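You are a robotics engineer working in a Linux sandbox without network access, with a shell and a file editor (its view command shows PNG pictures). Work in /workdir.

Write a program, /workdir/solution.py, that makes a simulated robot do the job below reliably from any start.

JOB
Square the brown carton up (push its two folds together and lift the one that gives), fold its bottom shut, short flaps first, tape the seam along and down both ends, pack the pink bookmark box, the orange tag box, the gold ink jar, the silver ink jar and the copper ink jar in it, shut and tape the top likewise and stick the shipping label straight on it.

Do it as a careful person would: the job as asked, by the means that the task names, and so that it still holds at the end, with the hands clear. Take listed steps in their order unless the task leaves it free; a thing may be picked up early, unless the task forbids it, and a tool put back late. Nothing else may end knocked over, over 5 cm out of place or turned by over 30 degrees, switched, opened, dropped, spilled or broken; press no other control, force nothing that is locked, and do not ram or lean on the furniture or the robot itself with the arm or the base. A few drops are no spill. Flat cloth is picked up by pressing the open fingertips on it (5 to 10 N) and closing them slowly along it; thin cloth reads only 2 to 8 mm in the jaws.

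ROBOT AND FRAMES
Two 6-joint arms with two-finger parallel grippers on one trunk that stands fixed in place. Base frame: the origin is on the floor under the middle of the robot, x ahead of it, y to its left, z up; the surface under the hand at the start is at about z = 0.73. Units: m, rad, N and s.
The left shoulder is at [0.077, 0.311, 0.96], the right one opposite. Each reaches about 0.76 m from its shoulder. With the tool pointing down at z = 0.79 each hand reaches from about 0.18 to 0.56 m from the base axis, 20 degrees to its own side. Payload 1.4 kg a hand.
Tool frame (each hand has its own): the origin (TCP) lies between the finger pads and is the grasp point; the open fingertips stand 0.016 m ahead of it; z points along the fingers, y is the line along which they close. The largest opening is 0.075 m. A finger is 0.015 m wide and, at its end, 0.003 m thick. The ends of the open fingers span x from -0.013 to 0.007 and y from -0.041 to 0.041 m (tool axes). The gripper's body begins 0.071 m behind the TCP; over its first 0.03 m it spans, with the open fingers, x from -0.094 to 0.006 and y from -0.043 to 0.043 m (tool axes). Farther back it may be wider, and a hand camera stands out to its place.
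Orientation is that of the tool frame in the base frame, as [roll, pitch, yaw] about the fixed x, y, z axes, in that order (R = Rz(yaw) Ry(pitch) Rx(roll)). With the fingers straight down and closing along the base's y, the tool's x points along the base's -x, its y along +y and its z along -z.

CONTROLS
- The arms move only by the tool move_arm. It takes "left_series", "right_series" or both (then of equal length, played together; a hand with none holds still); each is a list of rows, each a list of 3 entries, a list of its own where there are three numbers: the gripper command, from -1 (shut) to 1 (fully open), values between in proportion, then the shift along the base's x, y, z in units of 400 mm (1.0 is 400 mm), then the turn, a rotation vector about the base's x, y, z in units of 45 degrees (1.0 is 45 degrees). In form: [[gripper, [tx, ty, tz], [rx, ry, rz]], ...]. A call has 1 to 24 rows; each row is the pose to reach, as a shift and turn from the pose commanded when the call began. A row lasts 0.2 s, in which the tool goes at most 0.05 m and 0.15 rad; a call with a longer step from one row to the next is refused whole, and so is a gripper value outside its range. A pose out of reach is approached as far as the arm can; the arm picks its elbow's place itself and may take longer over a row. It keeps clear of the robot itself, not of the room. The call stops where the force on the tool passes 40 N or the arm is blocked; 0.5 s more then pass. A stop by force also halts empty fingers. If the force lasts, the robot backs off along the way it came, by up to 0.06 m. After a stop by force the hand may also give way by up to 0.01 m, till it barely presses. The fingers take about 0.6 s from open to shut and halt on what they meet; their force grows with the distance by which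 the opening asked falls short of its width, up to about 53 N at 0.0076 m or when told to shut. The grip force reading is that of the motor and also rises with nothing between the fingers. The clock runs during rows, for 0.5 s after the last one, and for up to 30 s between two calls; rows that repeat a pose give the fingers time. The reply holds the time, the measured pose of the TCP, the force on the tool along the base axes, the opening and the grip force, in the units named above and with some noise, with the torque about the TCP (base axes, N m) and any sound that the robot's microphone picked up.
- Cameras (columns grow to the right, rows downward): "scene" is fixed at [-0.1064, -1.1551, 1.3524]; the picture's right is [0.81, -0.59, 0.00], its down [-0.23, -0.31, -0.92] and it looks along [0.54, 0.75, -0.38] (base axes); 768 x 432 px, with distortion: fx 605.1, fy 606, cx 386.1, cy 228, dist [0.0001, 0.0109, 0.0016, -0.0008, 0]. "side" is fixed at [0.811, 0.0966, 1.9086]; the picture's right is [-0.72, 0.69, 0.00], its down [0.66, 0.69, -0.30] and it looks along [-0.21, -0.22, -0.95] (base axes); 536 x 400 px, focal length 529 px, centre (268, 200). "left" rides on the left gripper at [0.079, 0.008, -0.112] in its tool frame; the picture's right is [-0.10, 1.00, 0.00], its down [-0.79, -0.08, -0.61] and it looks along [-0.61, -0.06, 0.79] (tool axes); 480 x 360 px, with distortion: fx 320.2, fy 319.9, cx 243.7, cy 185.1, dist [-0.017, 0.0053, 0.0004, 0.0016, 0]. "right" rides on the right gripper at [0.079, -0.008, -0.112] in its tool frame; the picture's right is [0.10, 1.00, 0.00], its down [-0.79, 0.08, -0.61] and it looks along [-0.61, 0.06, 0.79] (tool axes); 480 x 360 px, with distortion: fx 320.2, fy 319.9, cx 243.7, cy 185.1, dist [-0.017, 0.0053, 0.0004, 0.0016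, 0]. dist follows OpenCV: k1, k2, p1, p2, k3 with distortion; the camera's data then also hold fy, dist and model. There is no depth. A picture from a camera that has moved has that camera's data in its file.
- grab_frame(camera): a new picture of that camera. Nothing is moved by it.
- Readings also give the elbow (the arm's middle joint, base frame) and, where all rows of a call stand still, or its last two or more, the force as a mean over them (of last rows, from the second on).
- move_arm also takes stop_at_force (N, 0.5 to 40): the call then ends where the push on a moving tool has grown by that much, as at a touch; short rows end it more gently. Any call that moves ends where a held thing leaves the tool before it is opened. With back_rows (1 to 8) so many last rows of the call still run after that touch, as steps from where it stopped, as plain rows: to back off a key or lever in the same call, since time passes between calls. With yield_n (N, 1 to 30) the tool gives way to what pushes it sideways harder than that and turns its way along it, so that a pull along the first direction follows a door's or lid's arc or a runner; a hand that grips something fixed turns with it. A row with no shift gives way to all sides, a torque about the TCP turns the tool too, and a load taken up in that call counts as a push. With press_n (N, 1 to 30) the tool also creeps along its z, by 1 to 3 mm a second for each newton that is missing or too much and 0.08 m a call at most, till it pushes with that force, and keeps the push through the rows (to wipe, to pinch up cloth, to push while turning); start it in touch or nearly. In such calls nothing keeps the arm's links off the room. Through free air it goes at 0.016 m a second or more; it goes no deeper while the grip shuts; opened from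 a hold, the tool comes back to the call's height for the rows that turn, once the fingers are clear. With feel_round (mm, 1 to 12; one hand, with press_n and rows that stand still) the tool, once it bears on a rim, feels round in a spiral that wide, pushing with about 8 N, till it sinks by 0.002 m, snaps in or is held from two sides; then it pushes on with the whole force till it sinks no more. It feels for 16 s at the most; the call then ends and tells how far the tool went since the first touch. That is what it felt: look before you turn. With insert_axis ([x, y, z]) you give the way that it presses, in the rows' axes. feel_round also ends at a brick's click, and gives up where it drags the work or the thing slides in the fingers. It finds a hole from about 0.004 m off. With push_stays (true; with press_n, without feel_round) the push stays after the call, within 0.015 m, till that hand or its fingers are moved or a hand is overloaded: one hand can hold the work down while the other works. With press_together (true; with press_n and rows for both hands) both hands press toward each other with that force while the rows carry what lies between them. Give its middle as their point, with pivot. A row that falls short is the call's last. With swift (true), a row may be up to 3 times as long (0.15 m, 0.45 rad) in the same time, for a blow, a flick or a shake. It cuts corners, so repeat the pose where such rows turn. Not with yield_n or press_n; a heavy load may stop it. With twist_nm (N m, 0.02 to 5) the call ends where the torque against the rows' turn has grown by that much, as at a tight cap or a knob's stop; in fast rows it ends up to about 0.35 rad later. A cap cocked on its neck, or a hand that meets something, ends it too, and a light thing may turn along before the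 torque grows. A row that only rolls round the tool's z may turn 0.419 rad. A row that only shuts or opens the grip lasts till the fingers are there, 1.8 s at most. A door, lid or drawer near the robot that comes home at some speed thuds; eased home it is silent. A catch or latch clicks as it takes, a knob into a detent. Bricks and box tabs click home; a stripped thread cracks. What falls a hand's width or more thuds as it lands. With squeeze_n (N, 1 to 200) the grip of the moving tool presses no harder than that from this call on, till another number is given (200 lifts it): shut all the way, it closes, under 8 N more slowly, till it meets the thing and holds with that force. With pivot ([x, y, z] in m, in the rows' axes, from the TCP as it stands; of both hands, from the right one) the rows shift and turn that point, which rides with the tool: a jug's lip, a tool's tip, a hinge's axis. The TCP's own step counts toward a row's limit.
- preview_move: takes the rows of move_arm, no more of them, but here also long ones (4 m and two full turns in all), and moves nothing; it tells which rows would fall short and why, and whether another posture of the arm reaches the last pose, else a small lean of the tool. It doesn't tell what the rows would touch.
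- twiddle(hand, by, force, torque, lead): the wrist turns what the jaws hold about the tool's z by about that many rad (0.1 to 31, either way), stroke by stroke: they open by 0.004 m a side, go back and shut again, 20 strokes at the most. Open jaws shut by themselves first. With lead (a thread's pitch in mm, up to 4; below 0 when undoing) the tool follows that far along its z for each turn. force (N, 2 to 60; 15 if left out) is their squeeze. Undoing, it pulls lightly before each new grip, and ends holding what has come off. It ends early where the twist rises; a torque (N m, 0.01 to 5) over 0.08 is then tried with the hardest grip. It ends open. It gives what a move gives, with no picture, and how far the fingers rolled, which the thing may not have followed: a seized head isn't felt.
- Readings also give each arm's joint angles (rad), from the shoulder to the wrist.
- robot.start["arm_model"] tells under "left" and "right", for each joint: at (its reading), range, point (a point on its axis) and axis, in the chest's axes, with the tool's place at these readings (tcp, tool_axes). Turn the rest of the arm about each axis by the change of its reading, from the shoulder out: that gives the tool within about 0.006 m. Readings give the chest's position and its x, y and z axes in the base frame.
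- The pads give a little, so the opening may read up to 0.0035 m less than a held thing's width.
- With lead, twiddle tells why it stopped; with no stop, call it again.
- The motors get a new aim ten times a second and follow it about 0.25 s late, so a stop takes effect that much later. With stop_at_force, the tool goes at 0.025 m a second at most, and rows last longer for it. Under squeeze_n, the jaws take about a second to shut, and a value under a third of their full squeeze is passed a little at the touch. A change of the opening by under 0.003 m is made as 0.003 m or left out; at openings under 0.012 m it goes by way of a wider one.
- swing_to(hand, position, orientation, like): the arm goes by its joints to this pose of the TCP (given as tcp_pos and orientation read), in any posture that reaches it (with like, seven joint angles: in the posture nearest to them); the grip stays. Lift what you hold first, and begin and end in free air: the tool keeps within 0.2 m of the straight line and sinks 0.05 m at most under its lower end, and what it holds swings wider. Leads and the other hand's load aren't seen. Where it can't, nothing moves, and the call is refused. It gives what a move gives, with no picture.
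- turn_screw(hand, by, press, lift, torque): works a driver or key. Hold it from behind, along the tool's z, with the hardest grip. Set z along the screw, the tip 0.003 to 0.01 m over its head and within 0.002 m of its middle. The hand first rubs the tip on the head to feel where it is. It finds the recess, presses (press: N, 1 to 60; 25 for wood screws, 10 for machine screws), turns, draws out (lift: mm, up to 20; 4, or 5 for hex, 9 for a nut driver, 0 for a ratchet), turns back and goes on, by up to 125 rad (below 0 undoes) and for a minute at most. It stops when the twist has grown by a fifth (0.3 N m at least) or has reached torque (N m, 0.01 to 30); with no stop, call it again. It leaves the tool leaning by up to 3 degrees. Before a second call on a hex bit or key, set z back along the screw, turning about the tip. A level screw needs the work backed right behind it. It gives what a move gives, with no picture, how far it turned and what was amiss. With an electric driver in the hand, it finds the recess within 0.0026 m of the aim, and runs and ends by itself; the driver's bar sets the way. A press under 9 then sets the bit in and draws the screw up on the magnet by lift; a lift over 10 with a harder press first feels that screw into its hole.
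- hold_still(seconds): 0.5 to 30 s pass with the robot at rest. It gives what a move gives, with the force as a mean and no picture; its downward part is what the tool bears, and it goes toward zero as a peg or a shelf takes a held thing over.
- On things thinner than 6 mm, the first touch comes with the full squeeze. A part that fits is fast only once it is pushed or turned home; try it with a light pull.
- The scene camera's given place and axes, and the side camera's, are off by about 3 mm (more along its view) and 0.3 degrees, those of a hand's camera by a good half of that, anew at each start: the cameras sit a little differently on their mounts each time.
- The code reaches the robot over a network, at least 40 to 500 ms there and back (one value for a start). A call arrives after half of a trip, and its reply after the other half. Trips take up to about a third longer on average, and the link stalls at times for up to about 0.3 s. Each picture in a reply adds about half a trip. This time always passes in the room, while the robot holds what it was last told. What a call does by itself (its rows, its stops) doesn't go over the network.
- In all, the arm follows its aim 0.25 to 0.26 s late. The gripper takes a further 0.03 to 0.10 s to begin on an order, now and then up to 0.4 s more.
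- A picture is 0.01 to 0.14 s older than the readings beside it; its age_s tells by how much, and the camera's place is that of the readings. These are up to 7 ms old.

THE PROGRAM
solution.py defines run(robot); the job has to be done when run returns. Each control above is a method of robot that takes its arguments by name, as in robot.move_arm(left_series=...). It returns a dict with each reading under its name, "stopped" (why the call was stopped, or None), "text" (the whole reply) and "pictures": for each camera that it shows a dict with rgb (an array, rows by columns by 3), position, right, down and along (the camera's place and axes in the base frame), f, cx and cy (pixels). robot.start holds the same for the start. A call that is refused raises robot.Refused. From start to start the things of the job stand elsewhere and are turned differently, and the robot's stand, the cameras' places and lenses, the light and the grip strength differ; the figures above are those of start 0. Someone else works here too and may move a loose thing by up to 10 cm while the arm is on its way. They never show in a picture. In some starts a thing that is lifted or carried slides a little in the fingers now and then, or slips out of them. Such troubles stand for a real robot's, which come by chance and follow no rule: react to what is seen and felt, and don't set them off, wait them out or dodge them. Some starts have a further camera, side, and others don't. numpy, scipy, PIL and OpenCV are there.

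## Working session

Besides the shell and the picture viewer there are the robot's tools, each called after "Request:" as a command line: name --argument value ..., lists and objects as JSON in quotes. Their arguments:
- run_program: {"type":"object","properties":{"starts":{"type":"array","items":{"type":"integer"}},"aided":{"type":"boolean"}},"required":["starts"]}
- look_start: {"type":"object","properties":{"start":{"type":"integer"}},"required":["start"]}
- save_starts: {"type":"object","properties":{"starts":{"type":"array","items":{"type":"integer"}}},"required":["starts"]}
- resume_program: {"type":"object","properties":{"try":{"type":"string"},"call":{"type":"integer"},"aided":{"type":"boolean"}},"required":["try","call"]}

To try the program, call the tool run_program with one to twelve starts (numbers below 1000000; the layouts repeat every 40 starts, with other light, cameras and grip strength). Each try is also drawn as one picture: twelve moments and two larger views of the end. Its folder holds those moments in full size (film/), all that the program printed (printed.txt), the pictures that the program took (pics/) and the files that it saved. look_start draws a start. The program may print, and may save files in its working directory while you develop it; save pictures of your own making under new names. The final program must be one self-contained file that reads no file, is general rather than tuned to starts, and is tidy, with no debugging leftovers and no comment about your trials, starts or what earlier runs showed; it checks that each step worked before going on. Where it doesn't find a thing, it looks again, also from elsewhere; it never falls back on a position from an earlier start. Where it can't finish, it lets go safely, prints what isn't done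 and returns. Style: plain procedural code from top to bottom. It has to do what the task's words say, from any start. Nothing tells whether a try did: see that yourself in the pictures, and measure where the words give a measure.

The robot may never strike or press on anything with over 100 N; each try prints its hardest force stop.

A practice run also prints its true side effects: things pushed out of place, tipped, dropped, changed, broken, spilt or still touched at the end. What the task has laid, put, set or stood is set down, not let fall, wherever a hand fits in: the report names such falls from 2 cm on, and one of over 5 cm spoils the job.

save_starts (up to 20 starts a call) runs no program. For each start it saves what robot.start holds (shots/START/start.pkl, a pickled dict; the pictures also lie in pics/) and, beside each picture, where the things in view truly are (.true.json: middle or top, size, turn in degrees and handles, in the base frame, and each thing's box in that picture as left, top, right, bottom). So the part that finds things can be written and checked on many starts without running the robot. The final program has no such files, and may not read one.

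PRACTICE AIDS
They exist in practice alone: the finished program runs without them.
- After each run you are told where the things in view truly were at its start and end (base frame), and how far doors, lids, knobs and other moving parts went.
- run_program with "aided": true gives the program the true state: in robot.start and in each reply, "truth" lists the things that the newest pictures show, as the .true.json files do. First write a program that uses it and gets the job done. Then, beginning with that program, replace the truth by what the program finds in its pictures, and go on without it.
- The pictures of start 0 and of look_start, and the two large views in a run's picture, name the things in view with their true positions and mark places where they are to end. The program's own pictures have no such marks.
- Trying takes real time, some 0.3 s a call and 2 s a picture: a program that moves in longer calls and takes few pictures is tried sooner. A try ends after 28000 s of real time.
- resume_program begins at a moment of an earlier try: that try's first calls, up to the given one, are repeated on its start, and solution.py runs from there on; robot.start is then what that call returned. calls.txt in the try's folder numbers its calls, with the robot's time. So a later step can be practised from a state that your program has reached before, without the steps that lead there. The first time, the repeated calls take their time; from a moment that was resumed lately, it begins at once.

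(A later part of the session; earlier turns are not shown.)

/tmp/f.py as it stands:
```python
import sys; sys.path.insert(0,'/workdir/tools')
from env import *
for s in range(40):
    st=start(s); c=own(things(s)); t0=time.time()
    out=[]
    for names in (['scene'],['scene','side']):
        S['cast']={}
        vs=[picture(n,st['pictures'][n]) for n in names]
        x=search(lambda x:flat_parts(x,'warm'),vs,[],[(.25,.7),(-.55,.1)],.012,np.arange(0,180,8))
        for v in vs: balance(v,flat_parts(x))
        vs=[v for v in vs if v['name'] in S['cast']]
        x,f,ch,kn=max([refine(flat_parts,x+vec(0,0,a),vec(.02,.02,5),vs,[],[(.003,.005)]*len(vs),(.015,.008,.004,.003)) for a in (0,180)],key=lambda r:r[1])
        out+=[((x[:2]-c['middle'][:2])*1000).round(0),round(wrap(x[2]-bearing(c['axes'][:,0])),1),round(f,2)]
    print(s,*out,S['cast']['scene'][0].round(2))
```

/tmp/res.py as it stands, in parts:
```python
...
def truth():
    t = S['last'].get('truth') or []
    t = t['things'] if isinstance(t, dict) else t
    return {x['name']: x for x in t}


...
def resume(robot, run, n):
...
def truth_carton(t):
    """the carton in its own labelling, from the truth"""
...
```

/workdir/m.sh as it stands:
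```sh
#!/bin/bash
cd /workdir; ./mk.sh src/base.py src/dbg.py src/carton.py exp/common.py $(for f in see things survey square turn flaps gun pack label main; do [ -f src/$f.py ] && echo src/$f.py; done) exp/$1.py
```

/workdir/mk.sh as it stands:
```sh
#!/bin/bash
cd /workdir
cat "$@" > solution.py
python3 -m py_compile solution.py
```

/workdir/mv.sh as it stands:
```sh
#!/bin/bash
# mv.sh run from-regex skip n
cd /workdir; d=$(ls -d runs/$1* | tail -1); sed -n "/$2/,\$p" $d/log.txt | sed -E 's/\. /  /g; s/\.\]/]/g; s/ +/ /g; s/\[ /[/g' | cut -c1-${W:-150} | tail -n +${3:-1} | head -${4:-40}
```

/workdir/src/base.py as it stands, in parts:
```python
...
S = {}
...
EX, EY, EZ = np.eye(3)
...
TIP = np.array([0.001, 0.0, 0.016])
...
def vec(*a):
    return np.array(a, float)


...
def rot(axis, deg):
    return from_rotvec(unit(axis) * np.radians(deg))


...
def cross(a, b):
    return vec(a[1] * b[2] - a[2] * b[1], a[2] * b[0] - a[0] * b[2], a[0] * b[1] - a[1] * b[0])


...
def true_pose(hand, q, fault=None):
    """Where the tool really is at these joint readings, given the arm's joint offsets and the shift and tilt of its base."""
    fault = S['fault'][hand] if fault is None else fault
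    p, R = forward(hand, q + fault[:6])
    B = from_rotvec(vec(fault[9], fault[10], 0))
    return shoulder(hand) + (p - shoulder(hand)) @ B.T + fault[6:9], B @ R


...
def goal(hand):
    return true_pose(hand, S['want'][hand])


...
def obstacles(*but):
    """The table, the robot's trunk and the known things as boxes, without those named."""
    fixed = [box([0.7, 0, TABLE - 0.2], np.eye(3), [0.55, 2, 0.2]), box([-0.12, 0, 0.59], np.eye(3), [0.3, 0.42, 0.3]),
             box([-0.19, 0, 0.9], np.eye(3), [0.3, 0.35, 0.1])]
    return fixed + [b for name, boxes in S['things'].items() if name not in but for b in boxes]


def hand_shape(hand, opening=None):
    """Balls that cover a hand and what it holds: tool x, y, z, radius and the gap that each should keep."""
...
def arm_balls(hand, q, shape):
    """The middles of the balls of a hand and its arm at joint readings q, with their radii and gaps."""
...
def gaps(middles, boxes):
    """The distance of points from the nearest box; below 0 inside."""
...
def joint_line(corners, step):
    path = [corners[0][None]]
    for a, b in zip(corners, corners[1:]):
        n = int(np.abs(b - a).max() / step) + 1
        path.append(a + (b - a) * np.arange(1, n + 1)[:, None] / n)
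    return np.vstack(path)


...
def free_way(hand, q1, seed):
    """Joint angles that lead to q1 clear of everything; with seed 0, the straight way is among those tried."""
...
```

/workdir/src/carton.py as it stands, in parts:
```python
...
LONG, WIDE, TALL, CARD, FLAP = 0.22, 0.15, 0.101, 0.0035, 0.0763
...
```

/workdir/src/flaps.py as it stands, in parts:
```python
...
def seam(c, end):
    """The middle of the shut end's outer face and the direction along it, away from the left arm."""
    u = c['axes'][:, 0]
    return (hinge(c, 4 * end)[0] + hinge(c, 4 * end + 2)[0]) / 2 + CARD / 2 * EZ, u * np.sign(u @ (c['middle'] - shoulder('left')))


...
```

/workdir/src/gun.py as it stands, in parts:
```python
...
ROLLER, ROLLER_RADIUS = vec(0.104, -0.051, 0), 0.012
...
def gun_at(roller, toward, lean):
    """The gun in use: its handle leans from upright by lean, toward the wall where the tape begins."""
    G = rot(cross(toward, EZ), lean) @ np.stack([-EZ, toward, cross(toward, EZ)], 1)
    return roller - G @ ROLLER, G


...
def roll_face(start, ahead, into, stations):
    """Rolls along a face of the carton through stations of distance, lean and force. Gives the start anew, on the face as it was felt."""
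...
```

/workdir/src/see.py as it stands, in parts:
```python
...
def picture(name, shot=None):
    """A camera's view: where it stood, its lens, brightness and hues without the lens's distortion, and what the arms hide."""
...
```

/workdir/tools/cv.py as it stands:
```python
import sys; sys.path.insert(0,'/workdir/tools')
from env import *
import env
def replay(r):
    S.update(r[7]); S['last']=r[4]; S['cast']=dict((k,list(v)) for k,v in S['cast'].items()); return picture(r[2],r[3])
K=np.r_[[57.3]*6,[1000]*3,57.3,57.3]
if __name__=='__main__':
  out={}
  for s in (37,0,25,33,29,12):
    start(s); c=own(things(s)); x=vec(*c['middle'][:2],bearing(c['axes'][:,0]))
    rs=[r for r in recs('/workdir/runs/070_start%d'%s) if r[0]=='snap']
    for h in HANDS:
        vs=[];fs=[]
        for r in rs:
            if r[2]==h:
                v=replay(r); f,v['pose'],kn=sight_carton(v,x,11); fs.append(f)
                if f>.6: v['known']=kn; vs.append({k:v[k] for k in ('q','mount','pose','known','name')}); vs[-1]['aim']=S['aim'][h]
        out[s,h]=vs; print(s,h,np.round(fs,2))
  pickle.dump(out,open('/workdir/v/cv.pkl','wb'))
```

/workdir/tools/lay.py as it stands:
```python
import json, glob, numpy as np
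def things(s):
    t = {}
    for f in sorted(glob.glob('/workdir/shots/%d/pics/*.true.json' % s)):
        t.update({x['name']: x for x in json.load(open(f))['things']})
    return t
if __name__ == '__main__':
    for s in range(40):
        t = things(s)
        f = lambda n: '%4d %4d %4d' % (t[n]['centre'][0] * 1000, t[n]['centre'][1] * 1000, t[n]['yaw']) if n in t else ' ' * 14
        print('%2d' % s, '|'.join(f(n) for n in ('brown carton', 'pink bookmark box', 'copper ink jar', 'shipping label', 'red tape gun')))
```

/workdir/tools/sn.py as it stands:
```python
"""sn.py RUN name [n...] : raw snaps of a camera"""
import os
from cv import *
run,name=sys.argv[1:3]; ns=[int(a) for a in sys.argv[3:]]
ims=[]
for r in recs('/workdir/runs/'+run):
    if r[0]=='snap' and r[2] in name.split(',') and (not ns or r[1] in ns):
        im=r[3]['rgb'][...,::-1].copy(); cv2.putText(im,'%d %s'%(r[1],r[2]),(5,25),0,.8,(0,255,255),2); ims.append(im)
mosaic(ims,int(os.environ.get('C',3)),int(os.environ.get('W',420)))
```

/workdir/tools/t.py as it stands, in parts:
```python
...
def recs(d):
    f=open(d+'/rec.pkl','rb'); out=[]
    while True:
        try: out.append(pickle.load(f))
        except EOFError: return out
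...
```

```bash
cd /workdir && W=130 ./mv.sh 098_start201 "TROUBLE 414" 30 110 | grep -vE "^aim" | cut -c1-135 | tail -32; grep -h "held thing left" runs/*/log.txt | wc -l;  grep "held thing left" runs/*/log.txt | cut -c1-100; python3 - <<'E'
import cv2,numpy as np,glob
ims=[cv2.imread(sorted(glob.glob('runs/098_start%d/film/*'%s))[-1]) for s in (201,206)]
cv2.imwrite('v/a.png',np.hstack(ims))
E
```

```text
 #437 l [402 -145 904] e [-11 7 -6] F [-6 5 12] w50.4/1 
 press 0 [-1 -1 -6]
 see #438 0 ['sc'] found 0.88 [460 -208 857] yaw -45 open 88 [90 90 90 90 3 -0 2 1] ERR [1 -3 1] rot [0 -0 -0] open 0 flaps [90 90
MARK shut 439
travel right 0.01 [0.066 0.042]
 #440 r [411 -640 800] e [-1 3 2] F [-3 5 -0] w49.7/0 
 #441 r [412 -645 800] e [0 -1 2] F [-2 6 1] w49.7/0 
 fit gun [0.4515 -0.5699 44.012 ] found 0.00 doubt 18.3 [('right', 1160)] ERR 4 -1 -1
 fit gun [0.3315 -0.4803 -0.0026] found 0.00 doubt 31.4 [('right', 0)] ERR -116 89 -45
 fit gun [0.3614 -0.4601 0 ] found 0.00 doubt 31.4 [('right', 0)] ERR -86 109 -45
 fit gun [0.3914 -0.4702 0.0057] found 0.00 doubt 31.4 [('right', 0)] ERR -56 99 -45
 fit gun [0.7441 -0.4586 129.9091] found 0.87 doubt 4.4 [('side', 332)] ERR 297 110 85
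 fit gun [0.7467 -0.4657 63.6205] found 0.55 doubt 5.0 [('side', 326), ('scene', 187)] ERR 300 103 19
 fit gun [0.7351 -0.4674 281.2636] found 0.56 doubt 11.7 [('side', 354)] ERR 288 102 -124
travel right 0.008 [0.042 0.054]
 #445 r [616 -538 932] e [-65 -70 17] F [1 0 -1] w0.0/40 
 #446 r [681 -467 916] e [0 2 1] F [0 0 2] w0.0/40 
 fit gun [0.7493 -0.4604 130.1296] found 0.90 doubt 1.9 [('right', 587), ('side', 332)] ERR 8 -1 -1
 fit gun [0.7391 -0.4671 262.6934] found 0.66 doubt 8.6 [('right', 454), ('side', 355)] ERR -2 -7 132
 fit gun [0.7533 -0.4654 74.7018] found 0.60 doubt 11.5 [('right', 760)] ERR 12 -6 -56
travel left 0.003 [0.004 0.068]
 #448 l [378 358 989] e [-2 2 2] F [2 -1 1] w50.4/0 
travel right -0.125 [0.054 0.004]
TROUBLE 448 the right arm finds no free way
 #449 r [680 -466 913] e [-0 3 -2] F [-0 -1 0] w0.0/40 
 #450 r [681 -466 958] e [1 2 12] F [-6 -0 -1] w0.0/40 
 #451 l [382 360 991] e [-3 2 1] F [2 -0 1] w65.2/0 
 #452 l [382 359 1019] e [-3 2 -1] F [-3 -1 -4] w65.2/0 
travel left 0.038 [0.068 0.068]
 #453 l [382 359 988] e [-3 2 -2] F [4 -0 2] w65.2/0 
travel right 0.022 [0.054 0.066]
 #454 r [355 -435 988] e [-4 5 -2] F [3 -0 2] w0.0/40 
29
runs/036_start37/log.txt:  #47 r [ 417. -394.  846.] e [  0.  -1. -36.] F [-0.  0. -2.] w3 stopped i
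runs/045_start37/log.txt:  #126 r [ 404. -199.  869.] e [-1. -6. -2.] F [-1. -0.  1.] w44.9/1 stoppe
runs/064_start37/log.txt:  #514 r [ 385. -171.  794.] e [ 2. -3. -4.] F [3. 0. 1.] w18.9/4 stopped i
runs/064_start37/log.txt:  #603 l [ 373. -156.  862.] e [-1. -1.  2.] F [-1. -0.  2.] w20.2/1 stoppe
runs/074_start77/log.txt:  #163 r [ 380. -181.  868.] e [ 1. -4. -4.] F [0. 0. 2.] w19.7/3 stopped i
runs/080_start43/log.txt:  #154 r [ 372. -176.  869.] e [ 3. -4. -3.] F [1. 0. 1.] w19.1/3 stopped i
runs/080_start57/log.txt:  #171 r [ 368. -220.  868.] e [-1. -0. -4.] F [-0. -1.  1.] w18.6/3 stoppe
runs/081_start66/log.txt:  #183 r [ 364. -181.  870.] e [ 1. -6. -3.] F [ 0. -2.  1.] w18.9/4 stoppe
runs/081_start71/log.txt:  #183 r [ 391. -183.  867.] e [ 1. -3. -5.] F [ 0. -1.  1.] w18.2/4 stoppe
runs/081_start88/log.txt:  #170 r [ 373. -196.  869.] e [ 0. -5. -3.] F [-1. -0.  0.] w18.8/3 stoppe
runs/082_start128/log.txt:  #184 r [ 369. -173.  869.] e [-5.  0. -3.] F [3. 1. 0.] w18.4/4 stopped 
runs/089_start111/log.txt:  #214 r [ 398. -180.  866.] e [-1. -4. -6.] F [1. 0. 1.] w21.0/1 stopped 
runs/089_start141/log.txt:  #247 r [ 381. -176.  866.] e [-0. -3. -6.] F [-1.  0. -0.] w19.2/3 stopp
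runs/095_start111/log.txt:  #195 r [ 397. -182.  868.] e [-2. -4. -4.] F [3. 1. 2.] w18.9/4 stopped 
runs/095_start123/log.txt:  #165 r [ 364. -175.  868.] e [ 1. -3. -4.] F [0. 0. 1.] w20.0/4 stopped 
runs/095_start123/log.txt:  #503 l [231. -73. 751.] e [-0.  1. -0.] F [1. 0. 2.] w21.8/0 stopped in 
runs/095_start130/log.txt:  #184 r [ 362. -184.  869.] e [-0. -4. -4.] F [ 2. -0.  1.] w18.5/4 stopp
runs/095_start141/log.txt:  #214 r [ 376. -179.  867.] e [-2. -4. -5.] F [-0. -1.  0.] w19.6/3 stopp
runs/098_start200/log.txt:  #189 r [ 382. -183.  869.] e [ 0. -1. -3.] F [-1.  1.  2.] w19.2/3 stopp
runs/098_start200/log.txt:  #657 r [ 381. -191.  793.] e [ 1. -5. -4.] F [ 0.  0. -0.] w18.6/3 stopp
runs/098_start201/log.txt:  #216 r [ 372. -173.  867.] e [-2. -3. -5.] F [-1. -0.  0.] w18.4/4 stopp
runs/098_start201/log.txt:  #413 r [ 567. -366. 1023.] e [-10. -36. 108.] F [-3.  2. -4.] w0.0/46 st
runs/098_start204/log.txt:  #198 r [ 363. -179.  869.] e [ 0. -5. -3.] F [-0.  0.  2.] w20.1/3 stopp
runs/098_start206/log.txt:  #196 r [ 480. -645.  970.] e [ 69. -11. 187.] F [ 0.  1. -1.] w0.0/36 st
runs/098_start209/log.txt:  #186 r [ 372. -185.  868.] e [-2. -4. -5.] F [ 0. -1.  1.] w21.0/2 stopp
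runs/098_start211/log.txt:  #182 r [ 361. -204.  868.] e [-1. -4. -4.] F [2. 0. 0.] w19.9/3 stopped 
runs/098_start214/log.txt:  #186 r [ 388. -170.  868.] e [ 2. -3. -4.] F [0. 0. 1.] w18.7/4 stopped 
runs/098_start214/log.txt:  #468 r [359.  18. 800.] e [ 3. -1. -3.] F [ 0. -0. -2.] w42.1/0 stopped 
runs/098_start214/log.txt:  #644 r [ 376. -182.  793.] e [ 2. -5. -4.] F [-1.  0. -0.] w19.2/2 stopp
```

View /workdir/v/a.png

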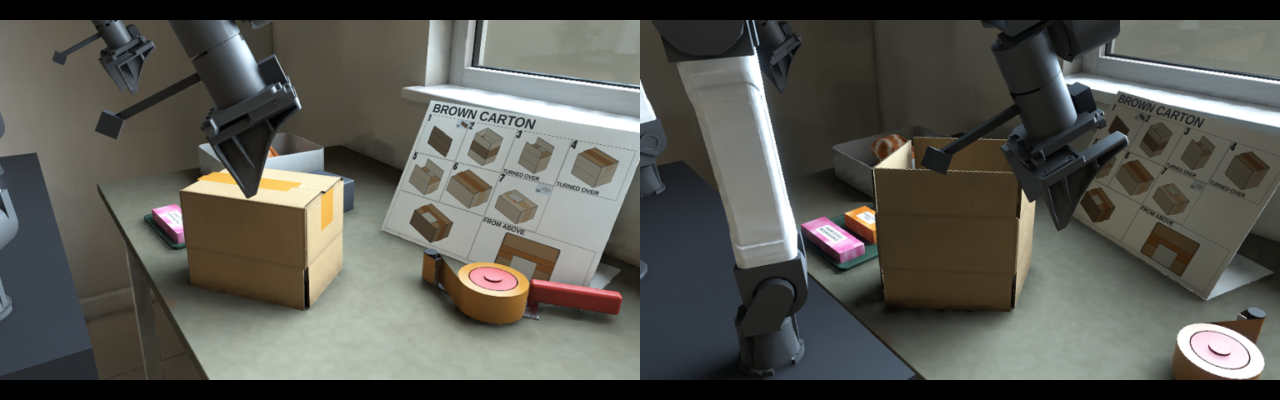

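```bash
cd /workdir/tools; cat env.py | head -30; cat > gp.py <<'E'
from cv import *
np.set_printoptions(precision=2,suppress=True,linewidth=200,legacy='1.25')
R={r[1]:r for r in recs('/workdir/runs/098_start201') if r[0]=='move'}
r=R[308]; S.update(r[3]); S['last']=r[2]; q0=S['want']['right']; q1=R[310][3]['want']['right']
print(q0,q1)
def show(Q):
    shape=hand_shape('right')
    for q in Q:
        m,rad,_=arm_balls('right',q,shape); p,Rr=true_pose('right',q); g=p+Rr@S['hold'][0]
        print((1000*p).round(0),(1000*g).round(0),'clear %.0f'%(1000*(gaps(m,obstacles())-rad).min()),(Rr@S['hold'][1])[:,2])
show(joint_line([q0,q1],0.2)); print(); show(free_way('right',q1,0)[::3])
E
python3 gp.py
```

```text
exec(open('/workdir/tools/t.py').read())
for f in ('carton', 'see', 'things', 'survey', 'turn', 'flaps', 'gun', 'pack', 'label'):
    try: exec(open('/workdir/src/%s.py' % f).read())
    except FileNotFoundError: pass
exec(open('/workdir/exp/common.py').read())
log = print
S['fault']={h:np.zeros(11) for h in HANDS}; S['grip']={h:-1 for h in HANDS}; S['held']={h:np.zeros((0,4)) for h in HANDS}; S['things']={}
def scene(dx, dy):
    S['things'] = {}; things37()
    for k in S['things']: S['things'][k] = [(m + vec(dx, dy if k != 'board' else dy, 0), a, h) for m, a, h in S['things'][k]]
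def truth():
    t = S['last'].get('truth') or []
    t = t['things'] if isinstance(t, dict) else t
    return {x['name']: x for x in t}
from lay import things
import time
def start(s):
    st=pickle.load(open('/workdir/shots/%d/start.pkl'%s,'rb'))
    class R: pass
    R.start=st; S.clear(); begin(R); return st
def draw(view, parts, others=(), reach=0.004, rgb=None, scale=1):
    L=view['look']; g=L[...,0]+(L[...,2]/2-L[...,1]/3)/3; im=np.dstack([g-L[...,2]/2,g,g+L[...,1]/3])-10
    im=(255*(np.clip(im,0,255)/255)**.8).astype(np.uint8); im[view['free']==0]//=2
    im=cv2.resize(im,None,fx=scale,fy=scale,interpolation=cv2.INTER_CUBIC)
    if len(parts):
        line=contour(view,parts,others,0.007)
        if len(line['points'])>3:
            miss,sure,pixel=edges(view,line,reach)
            for uv,s,m,p,b in zip(pixels(view,line['points'])[0],sure,miss,pixel,line['backed']):
                cv2.circle(im,tuple(((uv+.5)*scale*16-8).astype(int).tolist()),20,((0,255,0) if not b else (255,255,0)) if s>.25 and abs(m)<2*p+.001 else ((0,0,255) if not b else (255,0,255)),-1,16,4)
[-1.03  1.04  1.07  1.    0.37  1.29] [-0.29  0.3   1.29  0.58  0.97 -0.64]
[ 412. -637.  797.] [ 455. -558.  799.] clear 13 [-0. -0.  1.]
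[ 444. -615.  829.] [ 466. -527.  827.] clear 39 [-0.16  0.08  0.98]
[ 472. -588.  861.] [ 473. -499.  850.] clear 38 [-0.33  0.13  0.93]
[ 496. -560.  891.] [ 477. -474.  869.] clear 39 [-0.51  0.13  0.85]
[ 516. -529.  921.] [ 483. -454.  884.] clear 28 [-0.66  0.09  0.74]
[ 534. -497.  950.] [ 491. -437.  898.] clear 1 [-0.79  0.    0.62]
[ 548. -464.  979.] [ 504. -421.  913.] clear -11 [-0.87 -0.12  0.48]
[ 560. -429. 1009.] [ 522. -406.  931.] clear -10 [-0.9  -0.26  0.34]
[ 569. -393. 1040.] [ 544. -387.  953.] clear 2 [-0.88 -0.42  0.21]
[ 573. -355. 1072.] [ 568. -364.  982.] clear 22 [-0.81 -0.58  0.09]
[ 574. -315. 1106.] [ 591. -334. 1019.] clear 43 [-0.69 -0.72  0.  ]

travel right 0.001 [0.01 0.04]
[ 435. -635.  824.] [ 469. -551.  821.] clear 35 [-0.09  0.09  0.99]
[ 491. -608.  901.] [ 496. -520.  880.] clear 39 [-0.37  0.25  0.9 ]
[ 521. -560.  961.] [ 501. -482.  921.] clear 42 [-0.63  0.24  0.74]
[ 540. -508. 1019.] [ 506. -452.  957.] clear 40 [-0.84  0.13  0.53]
[ 549. -454. 1076.] [ 519. -427.  995.] clear 32 [-0.95 -0.07  0.31]
[ 548. -398. 1132.] [ 537. -400. 1043.] clear 49 [-0.94 -0.31  0.11]
[ 561. -348. 1128.] [ 568. -364. 1040.] clear 46 [-0.82 -0.57  0.03]
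[ 574. -315. 1106.] [ 591. -334. 1019.] clear 43 [-0.69 -0.72  0.  ]
```

```bash
cd /workdir && cat > exp/t1.py <<'E'


def run(robot):
    resume(robot, '098_start201', 324)
    middle, along = seam(S['carton'], 0)
    p, R = goal('right')
    start = p + R @ S['point']['right'] + 0.007 * along
    for gone, force in ((0.007, 8), (0.007, 11), (-0.003, 8), (-0.012, 8), (-0.02, 8), (-0.026, 8), (0, 8), (0.016, 8), (0.035, 8), (0.07, 8)):
        roll_face(start, -along, -EZ, [(gone, -3 if gone < 0.01 else 5, force)])
    picture('scene')
E
./m.sh t1
```

```text
(no output)
```

Request:
resume_program --try "098_start201" --call 324 --aided true

```text
start 201: the program ran to its end; ended at 696 s after 11 calls; force stops 0; side effects: carton front bottom is still touched; tape gun is still touched; picture: runs/100_start201/film.png
truly, at the start (base frame, m): pink bookmark box middle [0.393, 0.101, 0.746], turned -86.0 degrees; brown carton inside top [0.442, -0.219, 0.808], turned -62.0 degrees; orange tag box middle [0.478, 0.107, 0.75], turned -86.0 degrees; gold ink jar middle [0.551, 0.177, 0.754], turned -86.0 degrees; silver ink jar middle [0.556, 0.113, 0.754], turned -86.0 degrees; copper ink jar middle [0.56, 0.049, 0.754], turned -86.0 degrees; shipping label middle [0.688, 0.034, 0.805], turned -76.0 degrees; brown carton left bottom flap middle [0.39, -0.207, 0.738], turned to 0.0 degrees (shut 90.0, open 0.0); brown carton front bottom flap middle [0.403, -0.24, 0.732], turned to 0.0 degrees (shut 90.0, open 0.0); brown carton left wall middle [0.465, -0.167, 0.738], turned to 2.0 degrees (shut 90.0, open 0.0); brown carton back bottom flap middle [0.474, -0.372, 0.741], turned to 0.0 degrees (shut 90.0, open 0.0); brown carton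 left top flap middle [0.54, -0.127, 0.738], turned to 0.0 degrees (shut 90.0, open 0.0); brown carton back wall middle [0.552, -0.331, 0.741], turned to 178.0 degrees (shut 90.0, open 0.0); brown carton front top flap middle [0.56, -0.157, 0.732], turned to 0.0 degrees (shut 90.0, open 0.0); brown carton right bottom flap middle [0.493, -0.402, 0.734], turned to -0.0 degrees (shut 90.0, open 0.0); brown carton right wall middle [0.569, -0.362, 0.734], turned to 2.0 degrees (shut 90.0, open 0.0)
truly, at the end (base frame, m): pink bookmark box middle [0.393, 0.101, 0.746], turned -86.0 degrees; brown carton inside top [0.432, -0.177, 0.901], turned 137.0 degrees; orange tag box middle [0.478, 0.107, 0.75], turned -86.0 degrees; gold ink jar middle [0.551, 0.177, 0.754], turned -86.0 degrees; silver ink jar middle [0.556, 0.113, 0.754], turned -86.0 degrees; copper ink jar middle [0.56, 0.049, 0.754], turned -86.0 degrees; shipping label middle [0.688, 0.034, 0.805], turned -76.0 degrees; red tape gun middle [0.469, -0.233, 1.064], turned -66.0 degrees; brown carton right wall middle [0.347, -0.099, 0.856], turned to 87.5 degrees (shut 90.0, open 0.0); brown carton back bottom flap middle [0.401, -0.201, 0.907], turned to 90.3 degrees (shut 90.0, open 0.0); brown carton front bottom flap middle [0.458, -0.149, 0.907], turned to 90.3 degrees (shut 90.0, open 0.0); brown carton back wall middle [0.375, -0.229, 0.856], turned to 92.5 degrees (shut 90.0, open 0.0); brown carton left bottom flap middle [0.484, -0.224, 0.903], turned to 90.0 degrees (shut 90.0, open 0.0); brown carton right top flap middle [0.347, -0.099, 0.771], turned to -0.0 degrees (shut 90.0, open 0.0); brown carton back top flap middle [0.374, -0.23, 0.768], turned to -2.4 degrees (shut 90.0, open 0.0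); brown carton front top flap middle [0.482, -0.123, 0.768], turned to 4.0 degrees (shut 90.0, open 0.0)
truly, parts that move: brown carton left bottom flap turns from 90 (shut) to 0 (open) degrees: 0 at the start, -3 to 96.6 on the way, 90 at the end; brown carton front bottom flap turns from 90 (shut) to 0 (open) degrees: 0 at the start, -1.2 to 90.3 on the way, 90.3 at the end; brown carton left wall turns from 90 (shut) to 0 (open) degrees: 2 at the start, 2 to 135 on the way, 89.2 at the end; brown carton back bottom flap turns from 90 (shut) to 0 (open) degrees: 0 at the start, -0.1 to 90.3 on the way, 90.3 at the end; brown carton left top flap turns from 90 (shut) to 0 (open) degrees: 0 at the start, 0 to 0 on the way, 0 at the end; brown carton back wall turns from 90 (shut) to 0 (open) degrees: 178 at the start, 45 to 178 on the way, 92.5 at the end; brown carton front top flap turns from 90 (shut) to 0 (open) degrees: 0 at the start, -0.1 to 4 on the way, 4 at the end; brown carton right bottom flap turns from 90 (shut) to 0 (open) degrees: -0 at the start, -3.3 to 172 on the way, 93.2 at the end
```

```bash
cd /workdir && ./mv.sh 100_start201 "resumed" 1 42; cd tools; C=1 W=768 python3 sn.py 100_start201 scene
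```

```text
resumed 098_start201 324 681.0
 #325 r [489 -243 914] e [-19 11 -7] F [2 -1 3] w22.0/59 
 off 7 [-21 -5 -7]
 #326 r [489 -243 912] e [-19 11 -9] F [1 -1 5] w22.0/60 
 off 7 [-21 -6 -9]
 #327 r [488 -245 913] e [-27 16 -8] F [-3 2 0] w22.0/59 
 off -3 [-30 -7 -8]
 #328 r [489 -246 912] e [-33 21 -9] F [-4 2 0] w22.0/59 
 off -12 [-38 -7 -9]
 #329 r [491 -249 912] e [-36 24 -9] F [-5 2 -1] w22.0/58 
 off -20 [-43 -7 -9]
 #330 r [496 -253 912] e [-35 24 -9] F [-5 4 -1] w22.0/59 
 off -26 [-42 -8 -9]
 #331 r [495 -250 914] e [-18 9 -7] F [4 -1 4] w22.0/58 
 off 0 [-19 -6 -7]
 #332 r [487 -244 915] e [-15 4 -6] F [2 -1 5] w22.0/59 
 off 16 [-14 -7 -6]
 #333 r [478 -235 915] e [-10 -0 -6] F [2 -1 4] w22.0/59 
 off 35 [-7 -7 -6]
 #334 r [450 -209 915] e [-12 1 -6] F [2 -1 6] w22.0/59 
 off 70 [-10 -7 -6]
```

View /workdir/v/a.png

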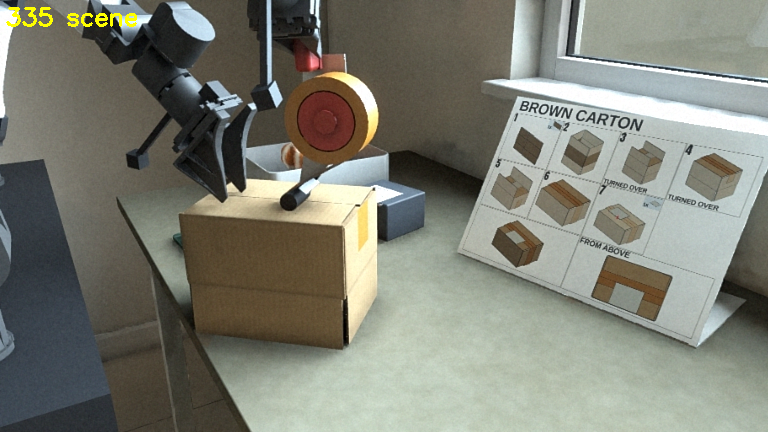

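```bash
cd /workdir/tools; cat > t2.py <<'E'
from cv import *
ims=[]
for run,n,name in (('098_start201',303,'right'),('098_start201',447,'right'),('100_start201',335,'scene')):
  for r in recs('/workdir/runs/'+run):
    if r[0]=='snap' and r[1]==n:
        im=r[3]['rgb'][...,::-1].copy()
        if name=='scene': im=im[40:250,190:470]
        ims.append(cv2.resize(im,(560,420),interpolation=cv2.INTER_CUBIC))
cv2.imwrite('/workdir/v/a.png',np.hstack(ims))
for r in recs('/workdir/runs/100_start201'):
    if r[0]=='move':
        S.update(r[3]); S['last']=r[2]; t=truth().get('red tape gun')
        if t: print(r[1],{k:v for k,v in t.items() if k not in('name','box')}); break
E
python3 t2.py; cat ot.py | head -20
```

```text
325 {'centre': [0.526, -0.284, 1.054], 'size': [0.307, 0.125, 0.058], 'yaw': 143.0, 'tilt': 89, 'foot_top_z': [0.893, 1.215], 'handles': [[0.523, -0.279, 1.149]]}
"""ot.py RUN:n:name ... : a thing as noted, drawn on snaps"""
import os
from cv import *
ims=[]
for a in sys.argv[1:]:
    run,n,name=a.split(':'); n=int(n)
    for r in recs('/workdir/runs/'+run):
        if r[0]=='snap' and r[1]==n:
            v=replay(r); im=draw(v,thing_parts(name,S['at'][name]),known(name),scale=2); cv2.putText(im,'%d %s'%(r[1],r[2]),(5,25),0,.8,(255,255,255),2); ims.append(im); break
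mosaic(ims,int(os.environ.get('C',2)),int(os.environ.get('W',640)))
```

View /workdir/v/a.png

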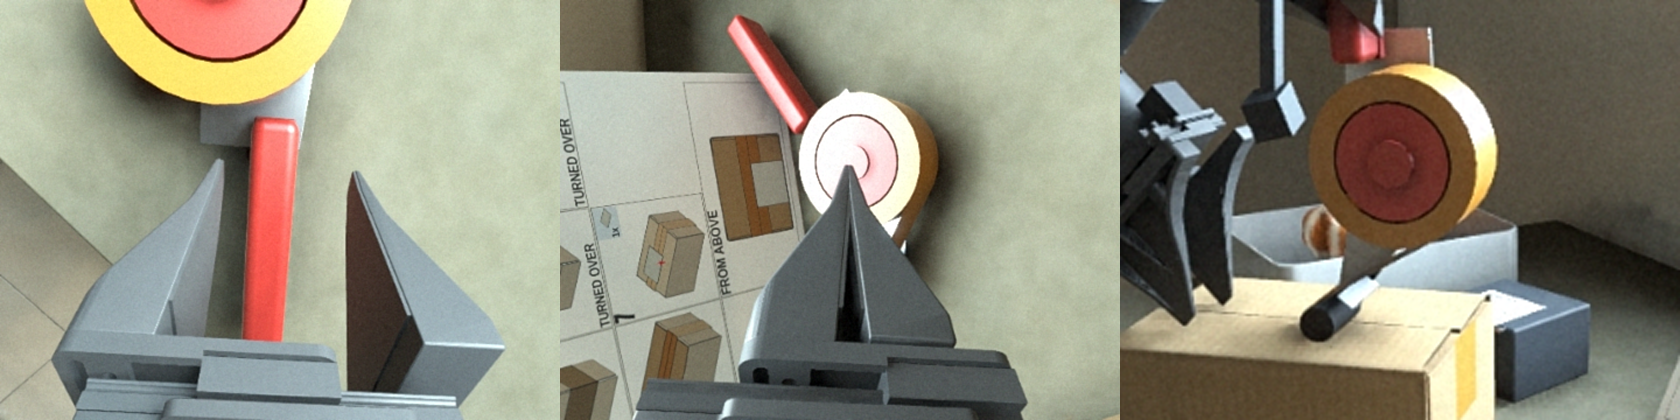

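```bash
cd /workdir/tools; cat > gl.py <<'E'
"""gl.py RUNS : true lean of the gun, roller's distance from the far edge and height over the top, sounds"""
from cv import *
import re,glob
for d in sorted(sum([glob.glob('/workdir/runs/%s*'%a) for a in sys.argv[1:]],[])):
    off=None; out=[]
    for r in recs(d):
        if r[0]!='move' or 'carton' not in r[3]: continue
        S.update(r[3]); S['last']=r[2]; T=truth(); t=T.get('red tape gun')
        if not t: continue
        v=vec(*t['handles'][0])-t['centre']
        if abs(t['centre'][2]-.759)<.004 and off is None: off=rot(EZ,-t['yaw'])@v
        if t['centre'][2]>.85 and len(S['held']['right']) and np.linalg.norm(S['point']['right']-TIP)>.05:
            c=truth_carton(T)
            if c is None: continue
            end=0 if c['axes'][2,2]<0 else 1
            m,al=seam(c,end); ac=cross(EZ,al); o=vec(-.095,-.0175,0) if off is None else off
            lean=np.degrees(np.arctan2(-v@al,v[2])-np.arctan2(-o[1],-o[0])); side=np.degrees(np.arctan2(v@ac,v[2]))
            G=rot(al,-side)@gun_at(0,al,lean)[1]; p=t['centre']+G@(ROLLER+vec(.039,.005,0)); e=(m-p)@al+LONG/2+CARD
            h=str(r[2].get('heard')); s=('S' if 'snap' in h else '')+('r' if 'rip' in h else '')
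            if p[2]-m[2]>-.03 and p[2]-m[2]<.03 and -.02<e<.09: out.append('%d,%d,%d°%d%s'%(1000*e,1000*(p[2]-m[2]),lean,side,s))
        elif out: print(d[-3:],' '.join(out[-12:])); out=[]
    if out: print(d[-3:],' '.join(out[-12:]))
E
python3 gl.py 098 100 095_start141 095_start130
```

```text
130 -16,-29,-9°0r -15,-17,-9°0r -16,-8,-9°-1 -14,-8,-8°0 -16,-6,-7°0 -10,3,-8°0 39,14,-16°1 36,8,-7°0Sr 38,9,-4°0 42,10,7°0 67,11,11°0r
130 -16,-24,-9°-1r -14,-8,-9°-1r -15,-6,-9°0 -13,-12,-9°0 -14,-6,-8°0 53,15,-18°0r 38,9,-9°0Sr 37,10,-4°0 41,10,6°0 58,10,11°0r
141 -17,-27,-8°0 -16,-15,-8°0r -16,-6,-8°0 -10,5,-7°-1 -6,7,-7°-1 19,12,-12°0 30,8,-6°0r 32,10,-2°0 38,10,8°0r 71,10,10°0r
141 -17,-24,-8°-1 -17,-13,-9°0r -17,-8,-8°-1 -11,4,-7°0r -12,3,-7°-1 -10,7,-7°0 18,11,-12°0 31,12,-5°0r 33,11,-2°0 41,10,7°0r 71,11,10°0r
200 -15,-19,-9°0r -17,-19,-8°0 -15,-14,-8°0 -16,-13,-8°0 -15,-9,-8°0 -6,5,-9°0 -3,8,-10°0 25,15,-14°1 28,9,-6°1r 31,10,-2°0 32,10,8°0 66,11,10°0r
200 -16,-21,-8°0r -15,-19,-8°0 -17,-13,-8°0 -17,-10,-8°0 -8,3,-9°0r -8,4,-9°0 0,12,-11°0 30,14,-16°2 36,11,-8°1r 36,12,-3°0 38,12,8°0r 61,12,11°0r
201 -14,-23,-10°0 -15,-18,-8°0r -15,-17,-8°0 -14,-9,-8°0 -11,2,-9°0 -6,7,-10°0 -1,11,-10°0 20,15,-13°1 32,9,-7°0 37,9,-4°1 49,10,5°0 75,10,8°0Sr
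204 -16,-29,-9°0 -15,-21,-8°0r -16,-19,-8°0 -16,-16,-8°0 -17,-8,-8°0 -8,3,-9°0 -6,6,-9°0 17,11,-13°2 32,9,-7°0r 34,9,-2°0 43,10,7°0r 75,10,9°0r
209 -16,-26,-8°0 -16,-26,-8°0 -16,-21,-8°0r -16,-21,-8°0 -14,-8,-8°0 -16,-4,-7°0 -9,3,-9°0 15,10,-13°1 33,9,-7°0r 34,9,-3°0 36,9,8°0r 70,10,9°0r
209 -15,-20,-8°0r -15,-14,-8°0 -16,-11,-7°0 -16,-9,-7°0 -14,-3,-8°0 -7,3,-9°0 -5,7,-10°0 24,11,-14°2 38,10,-8°0r 38,9,-4°0 40,10,7°0 69,10,10°0r
211 -14,-26,-10°0 -13,-20,-10°0 -13,-18,-10°0r -13,-10,-10°0 -13,-5,-10°0 -8,4,-10°0 4,12,-12°0 26,9,-7°0r 27,10,-3°0 32,11,7°0 58,11,11°0r
211 -16,-29,-9°-1 -14,-24,-9°0 -16,-14,-8°0r -16,-8,-8°0 -14,0,-8°0 -1,8,-10°0r 35,10,-8°0r 35,10,-3°-1r 36,11,7°-1 54,11,12°-1r
214 -16,-25,-9°0 -16,-24,-9°0 -16,-18,-9°0r -15,-10,-9°0 -15,-8,-9°0 -10,2,-9°0 3,10,-11°0 22,14,-14°1 24,9,-5°0r 23,9,0°0 31,10,8°0 65,10,11°0r
214 -17,-18,-8°0 -17,-16,-8°0 -16,-13,-8°0 -16,-8,-8°0 -12,1,-9°0 -11,4,-9°0 -4,11,-10°0 23,12,-14°1 24,9,-6°0r 25,9,-1°0 33,10,8°0 65,10,10°0r
201 31,8,-7°0 32,9,-7°1 33,9,-8°1 32,9,-10°1 28,9,-10°1 23,9,-10°1 24,9,-7°1 33,9,2°0 44,10,3°1 82,9,3°1
```

```bash
cd /workdir && cat > exp/t1.py <<'E'


def run(robot):
    resume(robot, '098_start201', 324)
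    middle, along = seam(S['carton'], 0)
    p, R = goal('right')
    start = p + R @ S['point']['right'] + 0.007 * along
    for gone, lean, force, side in ((0.007, 3, 8, 0), (0.007, 9, 8, 0), (0.007, 15, 8, 0), (0.007, 15, 12, 0), (0.007, 15, 8, 0.01), (0.02, 15, 8, 0.01), (0.035, 15, 8, 0.01), (0.05, 15, 8, 0.01), (0.07, 15, 8, 0.01)):
        roll_face(start + side * cross(EZ, along), -along, -EZ, [(gone, lean, force)])
    picture('scene')
E
./m.sh t1
```

```text
(no output)
```

Request:
resume_program --try "098_start201" --call 324 --aided true

```text
start 201: the program ran to its end; ended at 695 s after 10 calls; force stops 0; side effects: carton front bottom is still touched; tape gun is still touched; picture: runs/101_start201/film.png
truly, at the start (base frame, m): pink bookmark box middle [0.393, 0.101, 0.746], turned -86.0 degrees; brown carton inside top [0.442, -0.219, 0.808], turned -62.0 degrees; orange tag box middle [0.478, 0.107, 0.75], turned -86.0 degrees; gold ink jar middle [0.551, 0.177, 0.754], turned -86.0 degrees; silver ink jar middle [0.556, 0.113, 0.754], turned -86.0 degrees; copper ink jar middle [0.56, 0.049, 0.754], turned -86.0 degrees; shipping label middle [0.688, 0.034, 0.805], turned -76.0 degrees; brown carton left bottom flap middle [0.39, -0.207, 0.738], turned to 0.0 degrees (shut 90.0, open 0.0); brown carton front bottom flap middle [0.403, -0.24, 0.732], turned to 0.0 degrees (shut 90.0, open 0.0); brown carton left wall middle [0.465, -0.167, 0.738], turned to 2.0 degrees (shut 90.0, open 0.0); brown carton back bottom flap middle [0.474, -0.372, 0.741], turned to 0.0 degrees (shut 90.0, open 0.0); brown carton left top flap middle [0.54, -0.127, 0.738], turned to 0.0 degrees (shut 90.0, open 0.0); brown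 carton back wall middle [0.552, -0.331, 0.741], turned to 178.0 degrees (shut 90.0, open 0.0); brown carton front top flap middle [0.56, -0.157, 0.732], turned to 0.0 degrees (shut 90.0, open 0.0); brown carton right bottom flap middle [0.493, -0.402, 0.734], turned to -0.0 degrees (shut 90.0, open 0.0); brown carton right wall middle [0.569, -0.362, 0.734], turned to 2.0 degrees (shut 90.0, open 0.0)
truly, at the end (base frame, m): brown carton middle [0.485, -0.12, 0.856], turned 137.0 degrees; pink bookmark box middle [0.393, 0.101, 0.746], turned -86.0 degrees; brown carton inside top [0.433, -0.176, 0.901], turned 137.0 degrees; orange tag box middle [0.478, 0.107, 0.75], turned -86.0 degrees; gold ink jar middle [0.551, 0.177, 0.754], turned -86.0 degrees; silver ink jar middle [0.556, 0.113, 0.754], turned -86.0 degrees; copper ink jar middle [0.56, 0.049, 0.754], turned -86.0 degrees; shipping label middle [0.688, 0.034, 0.805], turned -76.0 degrees; brown carton right bottom flap middle [0.375, -0.125, 0.901], turned to 93.2 degrees (shut 90.0, open 0.0); red tape gun middle [0.463, -0.213, 1.07], turned -47.0 degrees; brown carton right wall middle [0.348, -0.098, 0.856], turned to 87.4 degrees (shut 90.0, open 0.0); brown carton back bottom flap middle [0.402, -0.2, 0.907], turned to 90.3 degrees (shut 90.0, open 0.0); brown carton front bottom flap middle [0.459, -0.148, 0.907], turned to 90.3 degrees (shut 90.0, open 0.0); brown carton back wall middle [0.376, -0.228, 0.856], turned to 92.6 degrees (shut 90.0, open 0.0); brown carton left bottom flap middle [0.485, -0.223, 0.903], turned to 90.0 degrees (shut 90.0, open 0.0); brown carton right top flap middle [0.348, -0.098, 0.771], turned to -0.0 degrees (shut 90.0, open 0.0)
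truly, parts that move: brown carton left bottom flap turns from 90 (shut) to 0 (open) degrees: 0 at the start, 0 to 90.1 on the way, 90 at the end; brown carton front bottom flap turns from 90 (shut) to 0 (open) degrees: 0 at the start, 0 to 90.3 on the way, 90.3 at the end; brown carton left wall turns from 90 (shut) to 0 (open) degrees: 2 at the start, 2 to 2 on the way, 2 at the end; brown carton back bottom flap turns from 90 (shut) to 0 (open) degrees: 0 at the start, 0 to 90.4 on the way, 90.3 at the end; brown carton left top flap turns from 90 (shut) to 0 (open) degrees: 0 at the start, 0 to 0 on the way, 0 at the end; brown carton back wall turns from 90 (shut) to 0 (open) degrees: 178 at the start, 92.6 to 178 on the way, 92.6 at the end; brown carton front top flap turns from 90 (shut) to 0 (open) degrees: 0 at the start, 0 to 0 on the way, 0 at the end; brown carton right bottom flap turns from 90 (shut) to 0 (open) degrees: -0 at the start, -0 to 93.3 on the way, 93.2 at the end
```

```bash
cd /workdir && ./mv.sh 101_start201 "resumed" 1 42; cd tools; python3 gl.py 101
```

```text
resumed 098_start201 324 681.0
 #325 r [488 -243 914] e [-20 11 -7] F [3 -2 5] w22.0/59 
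 off 7 [-22 -6 -7]
 #326 r [486 -242 915] e [-21 12 -6] F [2 -0 6] w22.0/59 
 off 7 [-24 -6 -6]
 #327 r [486 -240 915] e [-22 14 -6] F [0 -1 6] w22.0/59 
 off 7 [-25 -5 -6]
 #328 r [484 -240 913] e [-23 14 -8] F [2 -1 10] w22.0/60 
 off 7 [-27 -6 -8]
 #329 r [500 -235 914] e [-15 12 -7] F [-3 -0 5] w22.0/59 
 ! heard: rip
 off 7 [-19 -2 -7]
 #330 r [498 -234 916] e [-7 4 -5] F [3 -1 6] w22.0/59 
 off 20 [-8 -2 -5]
 #331 r [491 -229 916] e [-4 -2 -5] F [3 -1 5] w22.0/58 
 ! heard: rip
 off 35 [-2 -4 -5]
 #332 r [480 -222 917] e [-3 -4 -4] F [3 -1 5] w22.0/59 
 ! heard: rip
 off 50 [1 -5 -4]
 #333 r [466 -209 916] e [-3 -5 -5] F [3 -1 4] w22.0/59 
 ! heard: rip
 off 70 [1 -6 -5]
201 34,10,-1°0 35,9,4°1 37,11,10°0 36,10,11°0 29,10,11°0r 30,10,13°0 38,11,14°1r 52,11,14°1r 71,11,14°1r
```

```bash
cd /workdir/tools; sed -i "s/out.append('%d,%d,%d°%d%s'%(1000\*e,1000\*(p\[2\]-m\[2\]),lean,side,s))/out.append('%d,%d|%d%s'%(1000*e,1000*(p[2]-m[2]),1000*(p-m)@ac,s))/" gl.py; python3 gl.py 098 100 101 095_start141 095_start130; grep -hE "off (31|7|16) " ../runs/098*/log.txt | tr -s ' ' | paste - - -
```

```text
130 -16,-29|-6r -15,-17|-6r -16,-8|-5 -14,-8|-5 -16,-6|-5 -10,3|-6 39,14|-11 36,8|-8Sr 38,9|-9 42,10|-9 67,11|-9r
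130 -16,-24|-9r -14,-8|-9r -15,-6|-10 -13,-12|-8 -14,-6|-11 53,15|-11r 38,9|-12Sr 37,10|-11 41,10|-11 58,10|-11r
141 -17,-27|-7 -16,-15|-8r -16,-6|-8 -10,5|-2 -6,7|-3 19,12|-11 30,8|-11r 32,10|-12 38,10|-8r 71,10|-11r
141 -17,-24|2 -17,-13|1r -17,-8|2 -11,4|2r -12,3|3 -10,7|2 18,11|-5 31,12|-5r 33,11|-6 41,10|-5r 71,11|-4r
200 -15,-19|-4r -17,-19|-4 -15,-14|-6 -16,-13|-7 -15,-9|-4 -6,5|-6 -3,8|-8 25,15|-13 28,9|-10r 31,10|-10 32,10|-9 66,11|-9r
200 -16,-21|5r -15,-19|4 -17,-13|2 -17,-10|2 -8,3|1r -8,4|1 0,12|0 30,14|-6 36,11|-3r 36,12|-3 38,12|-3r 61,12|-1r
201 -14,-23|-12 -15,-18|-10r -15,-17|-10 -14,-9|-11 -11,2|-13 -6,7|-13 -1,11|-12 20,15|-15 32,9|-16 37,9|-18 49,10|-16 75,10|-16Sr
204 -16,-29|-3 -15,-21|0r -16,-19|-1 -16,-16|-1 -17,-8|-3 -8,3|-4 -6,6|-3 17,11|-7 32,9|-4r 34,9|-5 43,10|-6r 75,10|-5r
209 -16,-26|0 -16,-26|1 -16,-21|1r -16,-21|1 -14,-8|1 -16,-4|0 -9,3|0 15,10|-5 33,9|0r 34,9|-3 36,9|-2r 70,10|-2r
209 -15,-20|-3r -15,-14|0 -16,-11|0 -16,-9|0 -14,-3|-2 -7,3|-3 -5,7|-2 24,11|-7 38,10|-3r 38,9|-4 40,10|-2 69,10|-2r
211 -14,-26|-1 -13,-20|-1 -13,-18|-2r -13,-10|-4 -13,-5|-1 -8,4|-5 4,12|-6 26,9|-6r 27,10|-6 32,11|-7 58,11|-7r
211 -16,-29|1 -14,-24|0 -16,-14|-1r -16,-8|-1 -14,0|-2 -1,8|-2r 35,10|-3r 35,10|-1r 36,11|-1 54,11|-2r
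214 -16,-25|-12 -16,-24|-13 -16,-18|-13r -15,-10|-13 -15,-8|-13 -10,2|-12 3,10|-12 22,14|-15 24,9|-11r 23,9|-11 31,10|-11 65,10|-10r
214 -17,-18|0 -17,-16|0 -16,-13|0 -16,-8|0 -12,1|0 -11,4|-1 -4,11|-4 23,12|-8 24,9|-4r 25,9|-5 33,10|-2 65,10|-4r
201 31,8|-16 32,9|-17 33,9|-16 32,9|-15 28,9|-15 23,9|-15 24,9|-18 33,9|-18 44,10|-18 82,9|-19
201 34,10|-15 35,9|-17 37,11|-16 36,10|-15 29,10|-6r 30,10|-7 38,11|-8r 52,11|-10r 71,11|-10r
 off 31 [ 2. 1. -1.]	 off 7 [-16. -2. -7.]	 off 16 [-6. -2. -3.]
 off 31 [ 2. 2. -12.]	 off 7 [-22. -3. -5.]	 off 16 [-12. -3. -4.]
 off 31 [ 0. -0. -3.]	 off 7 [-22. -3. -6.]	 off 16 [-18. -5. -4.]
 off 31 [ 2. 1. -9.]	 off 7 [-20. -3. -3.]	 off 16 [-13. -3. -3.]
 off 31 [ 1. 1. -4.]	 off 7 [-20. -2. -2.]	 off 16 [-13. -3. -2.]
 off 31 [ 2. -1. -10.]	 off 7 [-24. -4. -5.]	 off 16 [-16. -4. -4.]
 off 31 [-4. 1. -9.]	 off 7 [-22. -2. -2.]	 off 16 [-13. -2. -3.]
 off 31 [ 1. 2. -8.]	 off 7 [-23. -1. 0.]	 off 16 [-15. -1. 0.]
 off 31 [ 0. -0. -5.]	 off 7 [-15. -4. -8.]	 off 16 [-4. -3. -3.]
 off 31 [ 1. 0. -7.]	 off 7 [-14. -4. -4.]	 off 16 [-5. -4. -3.]
```

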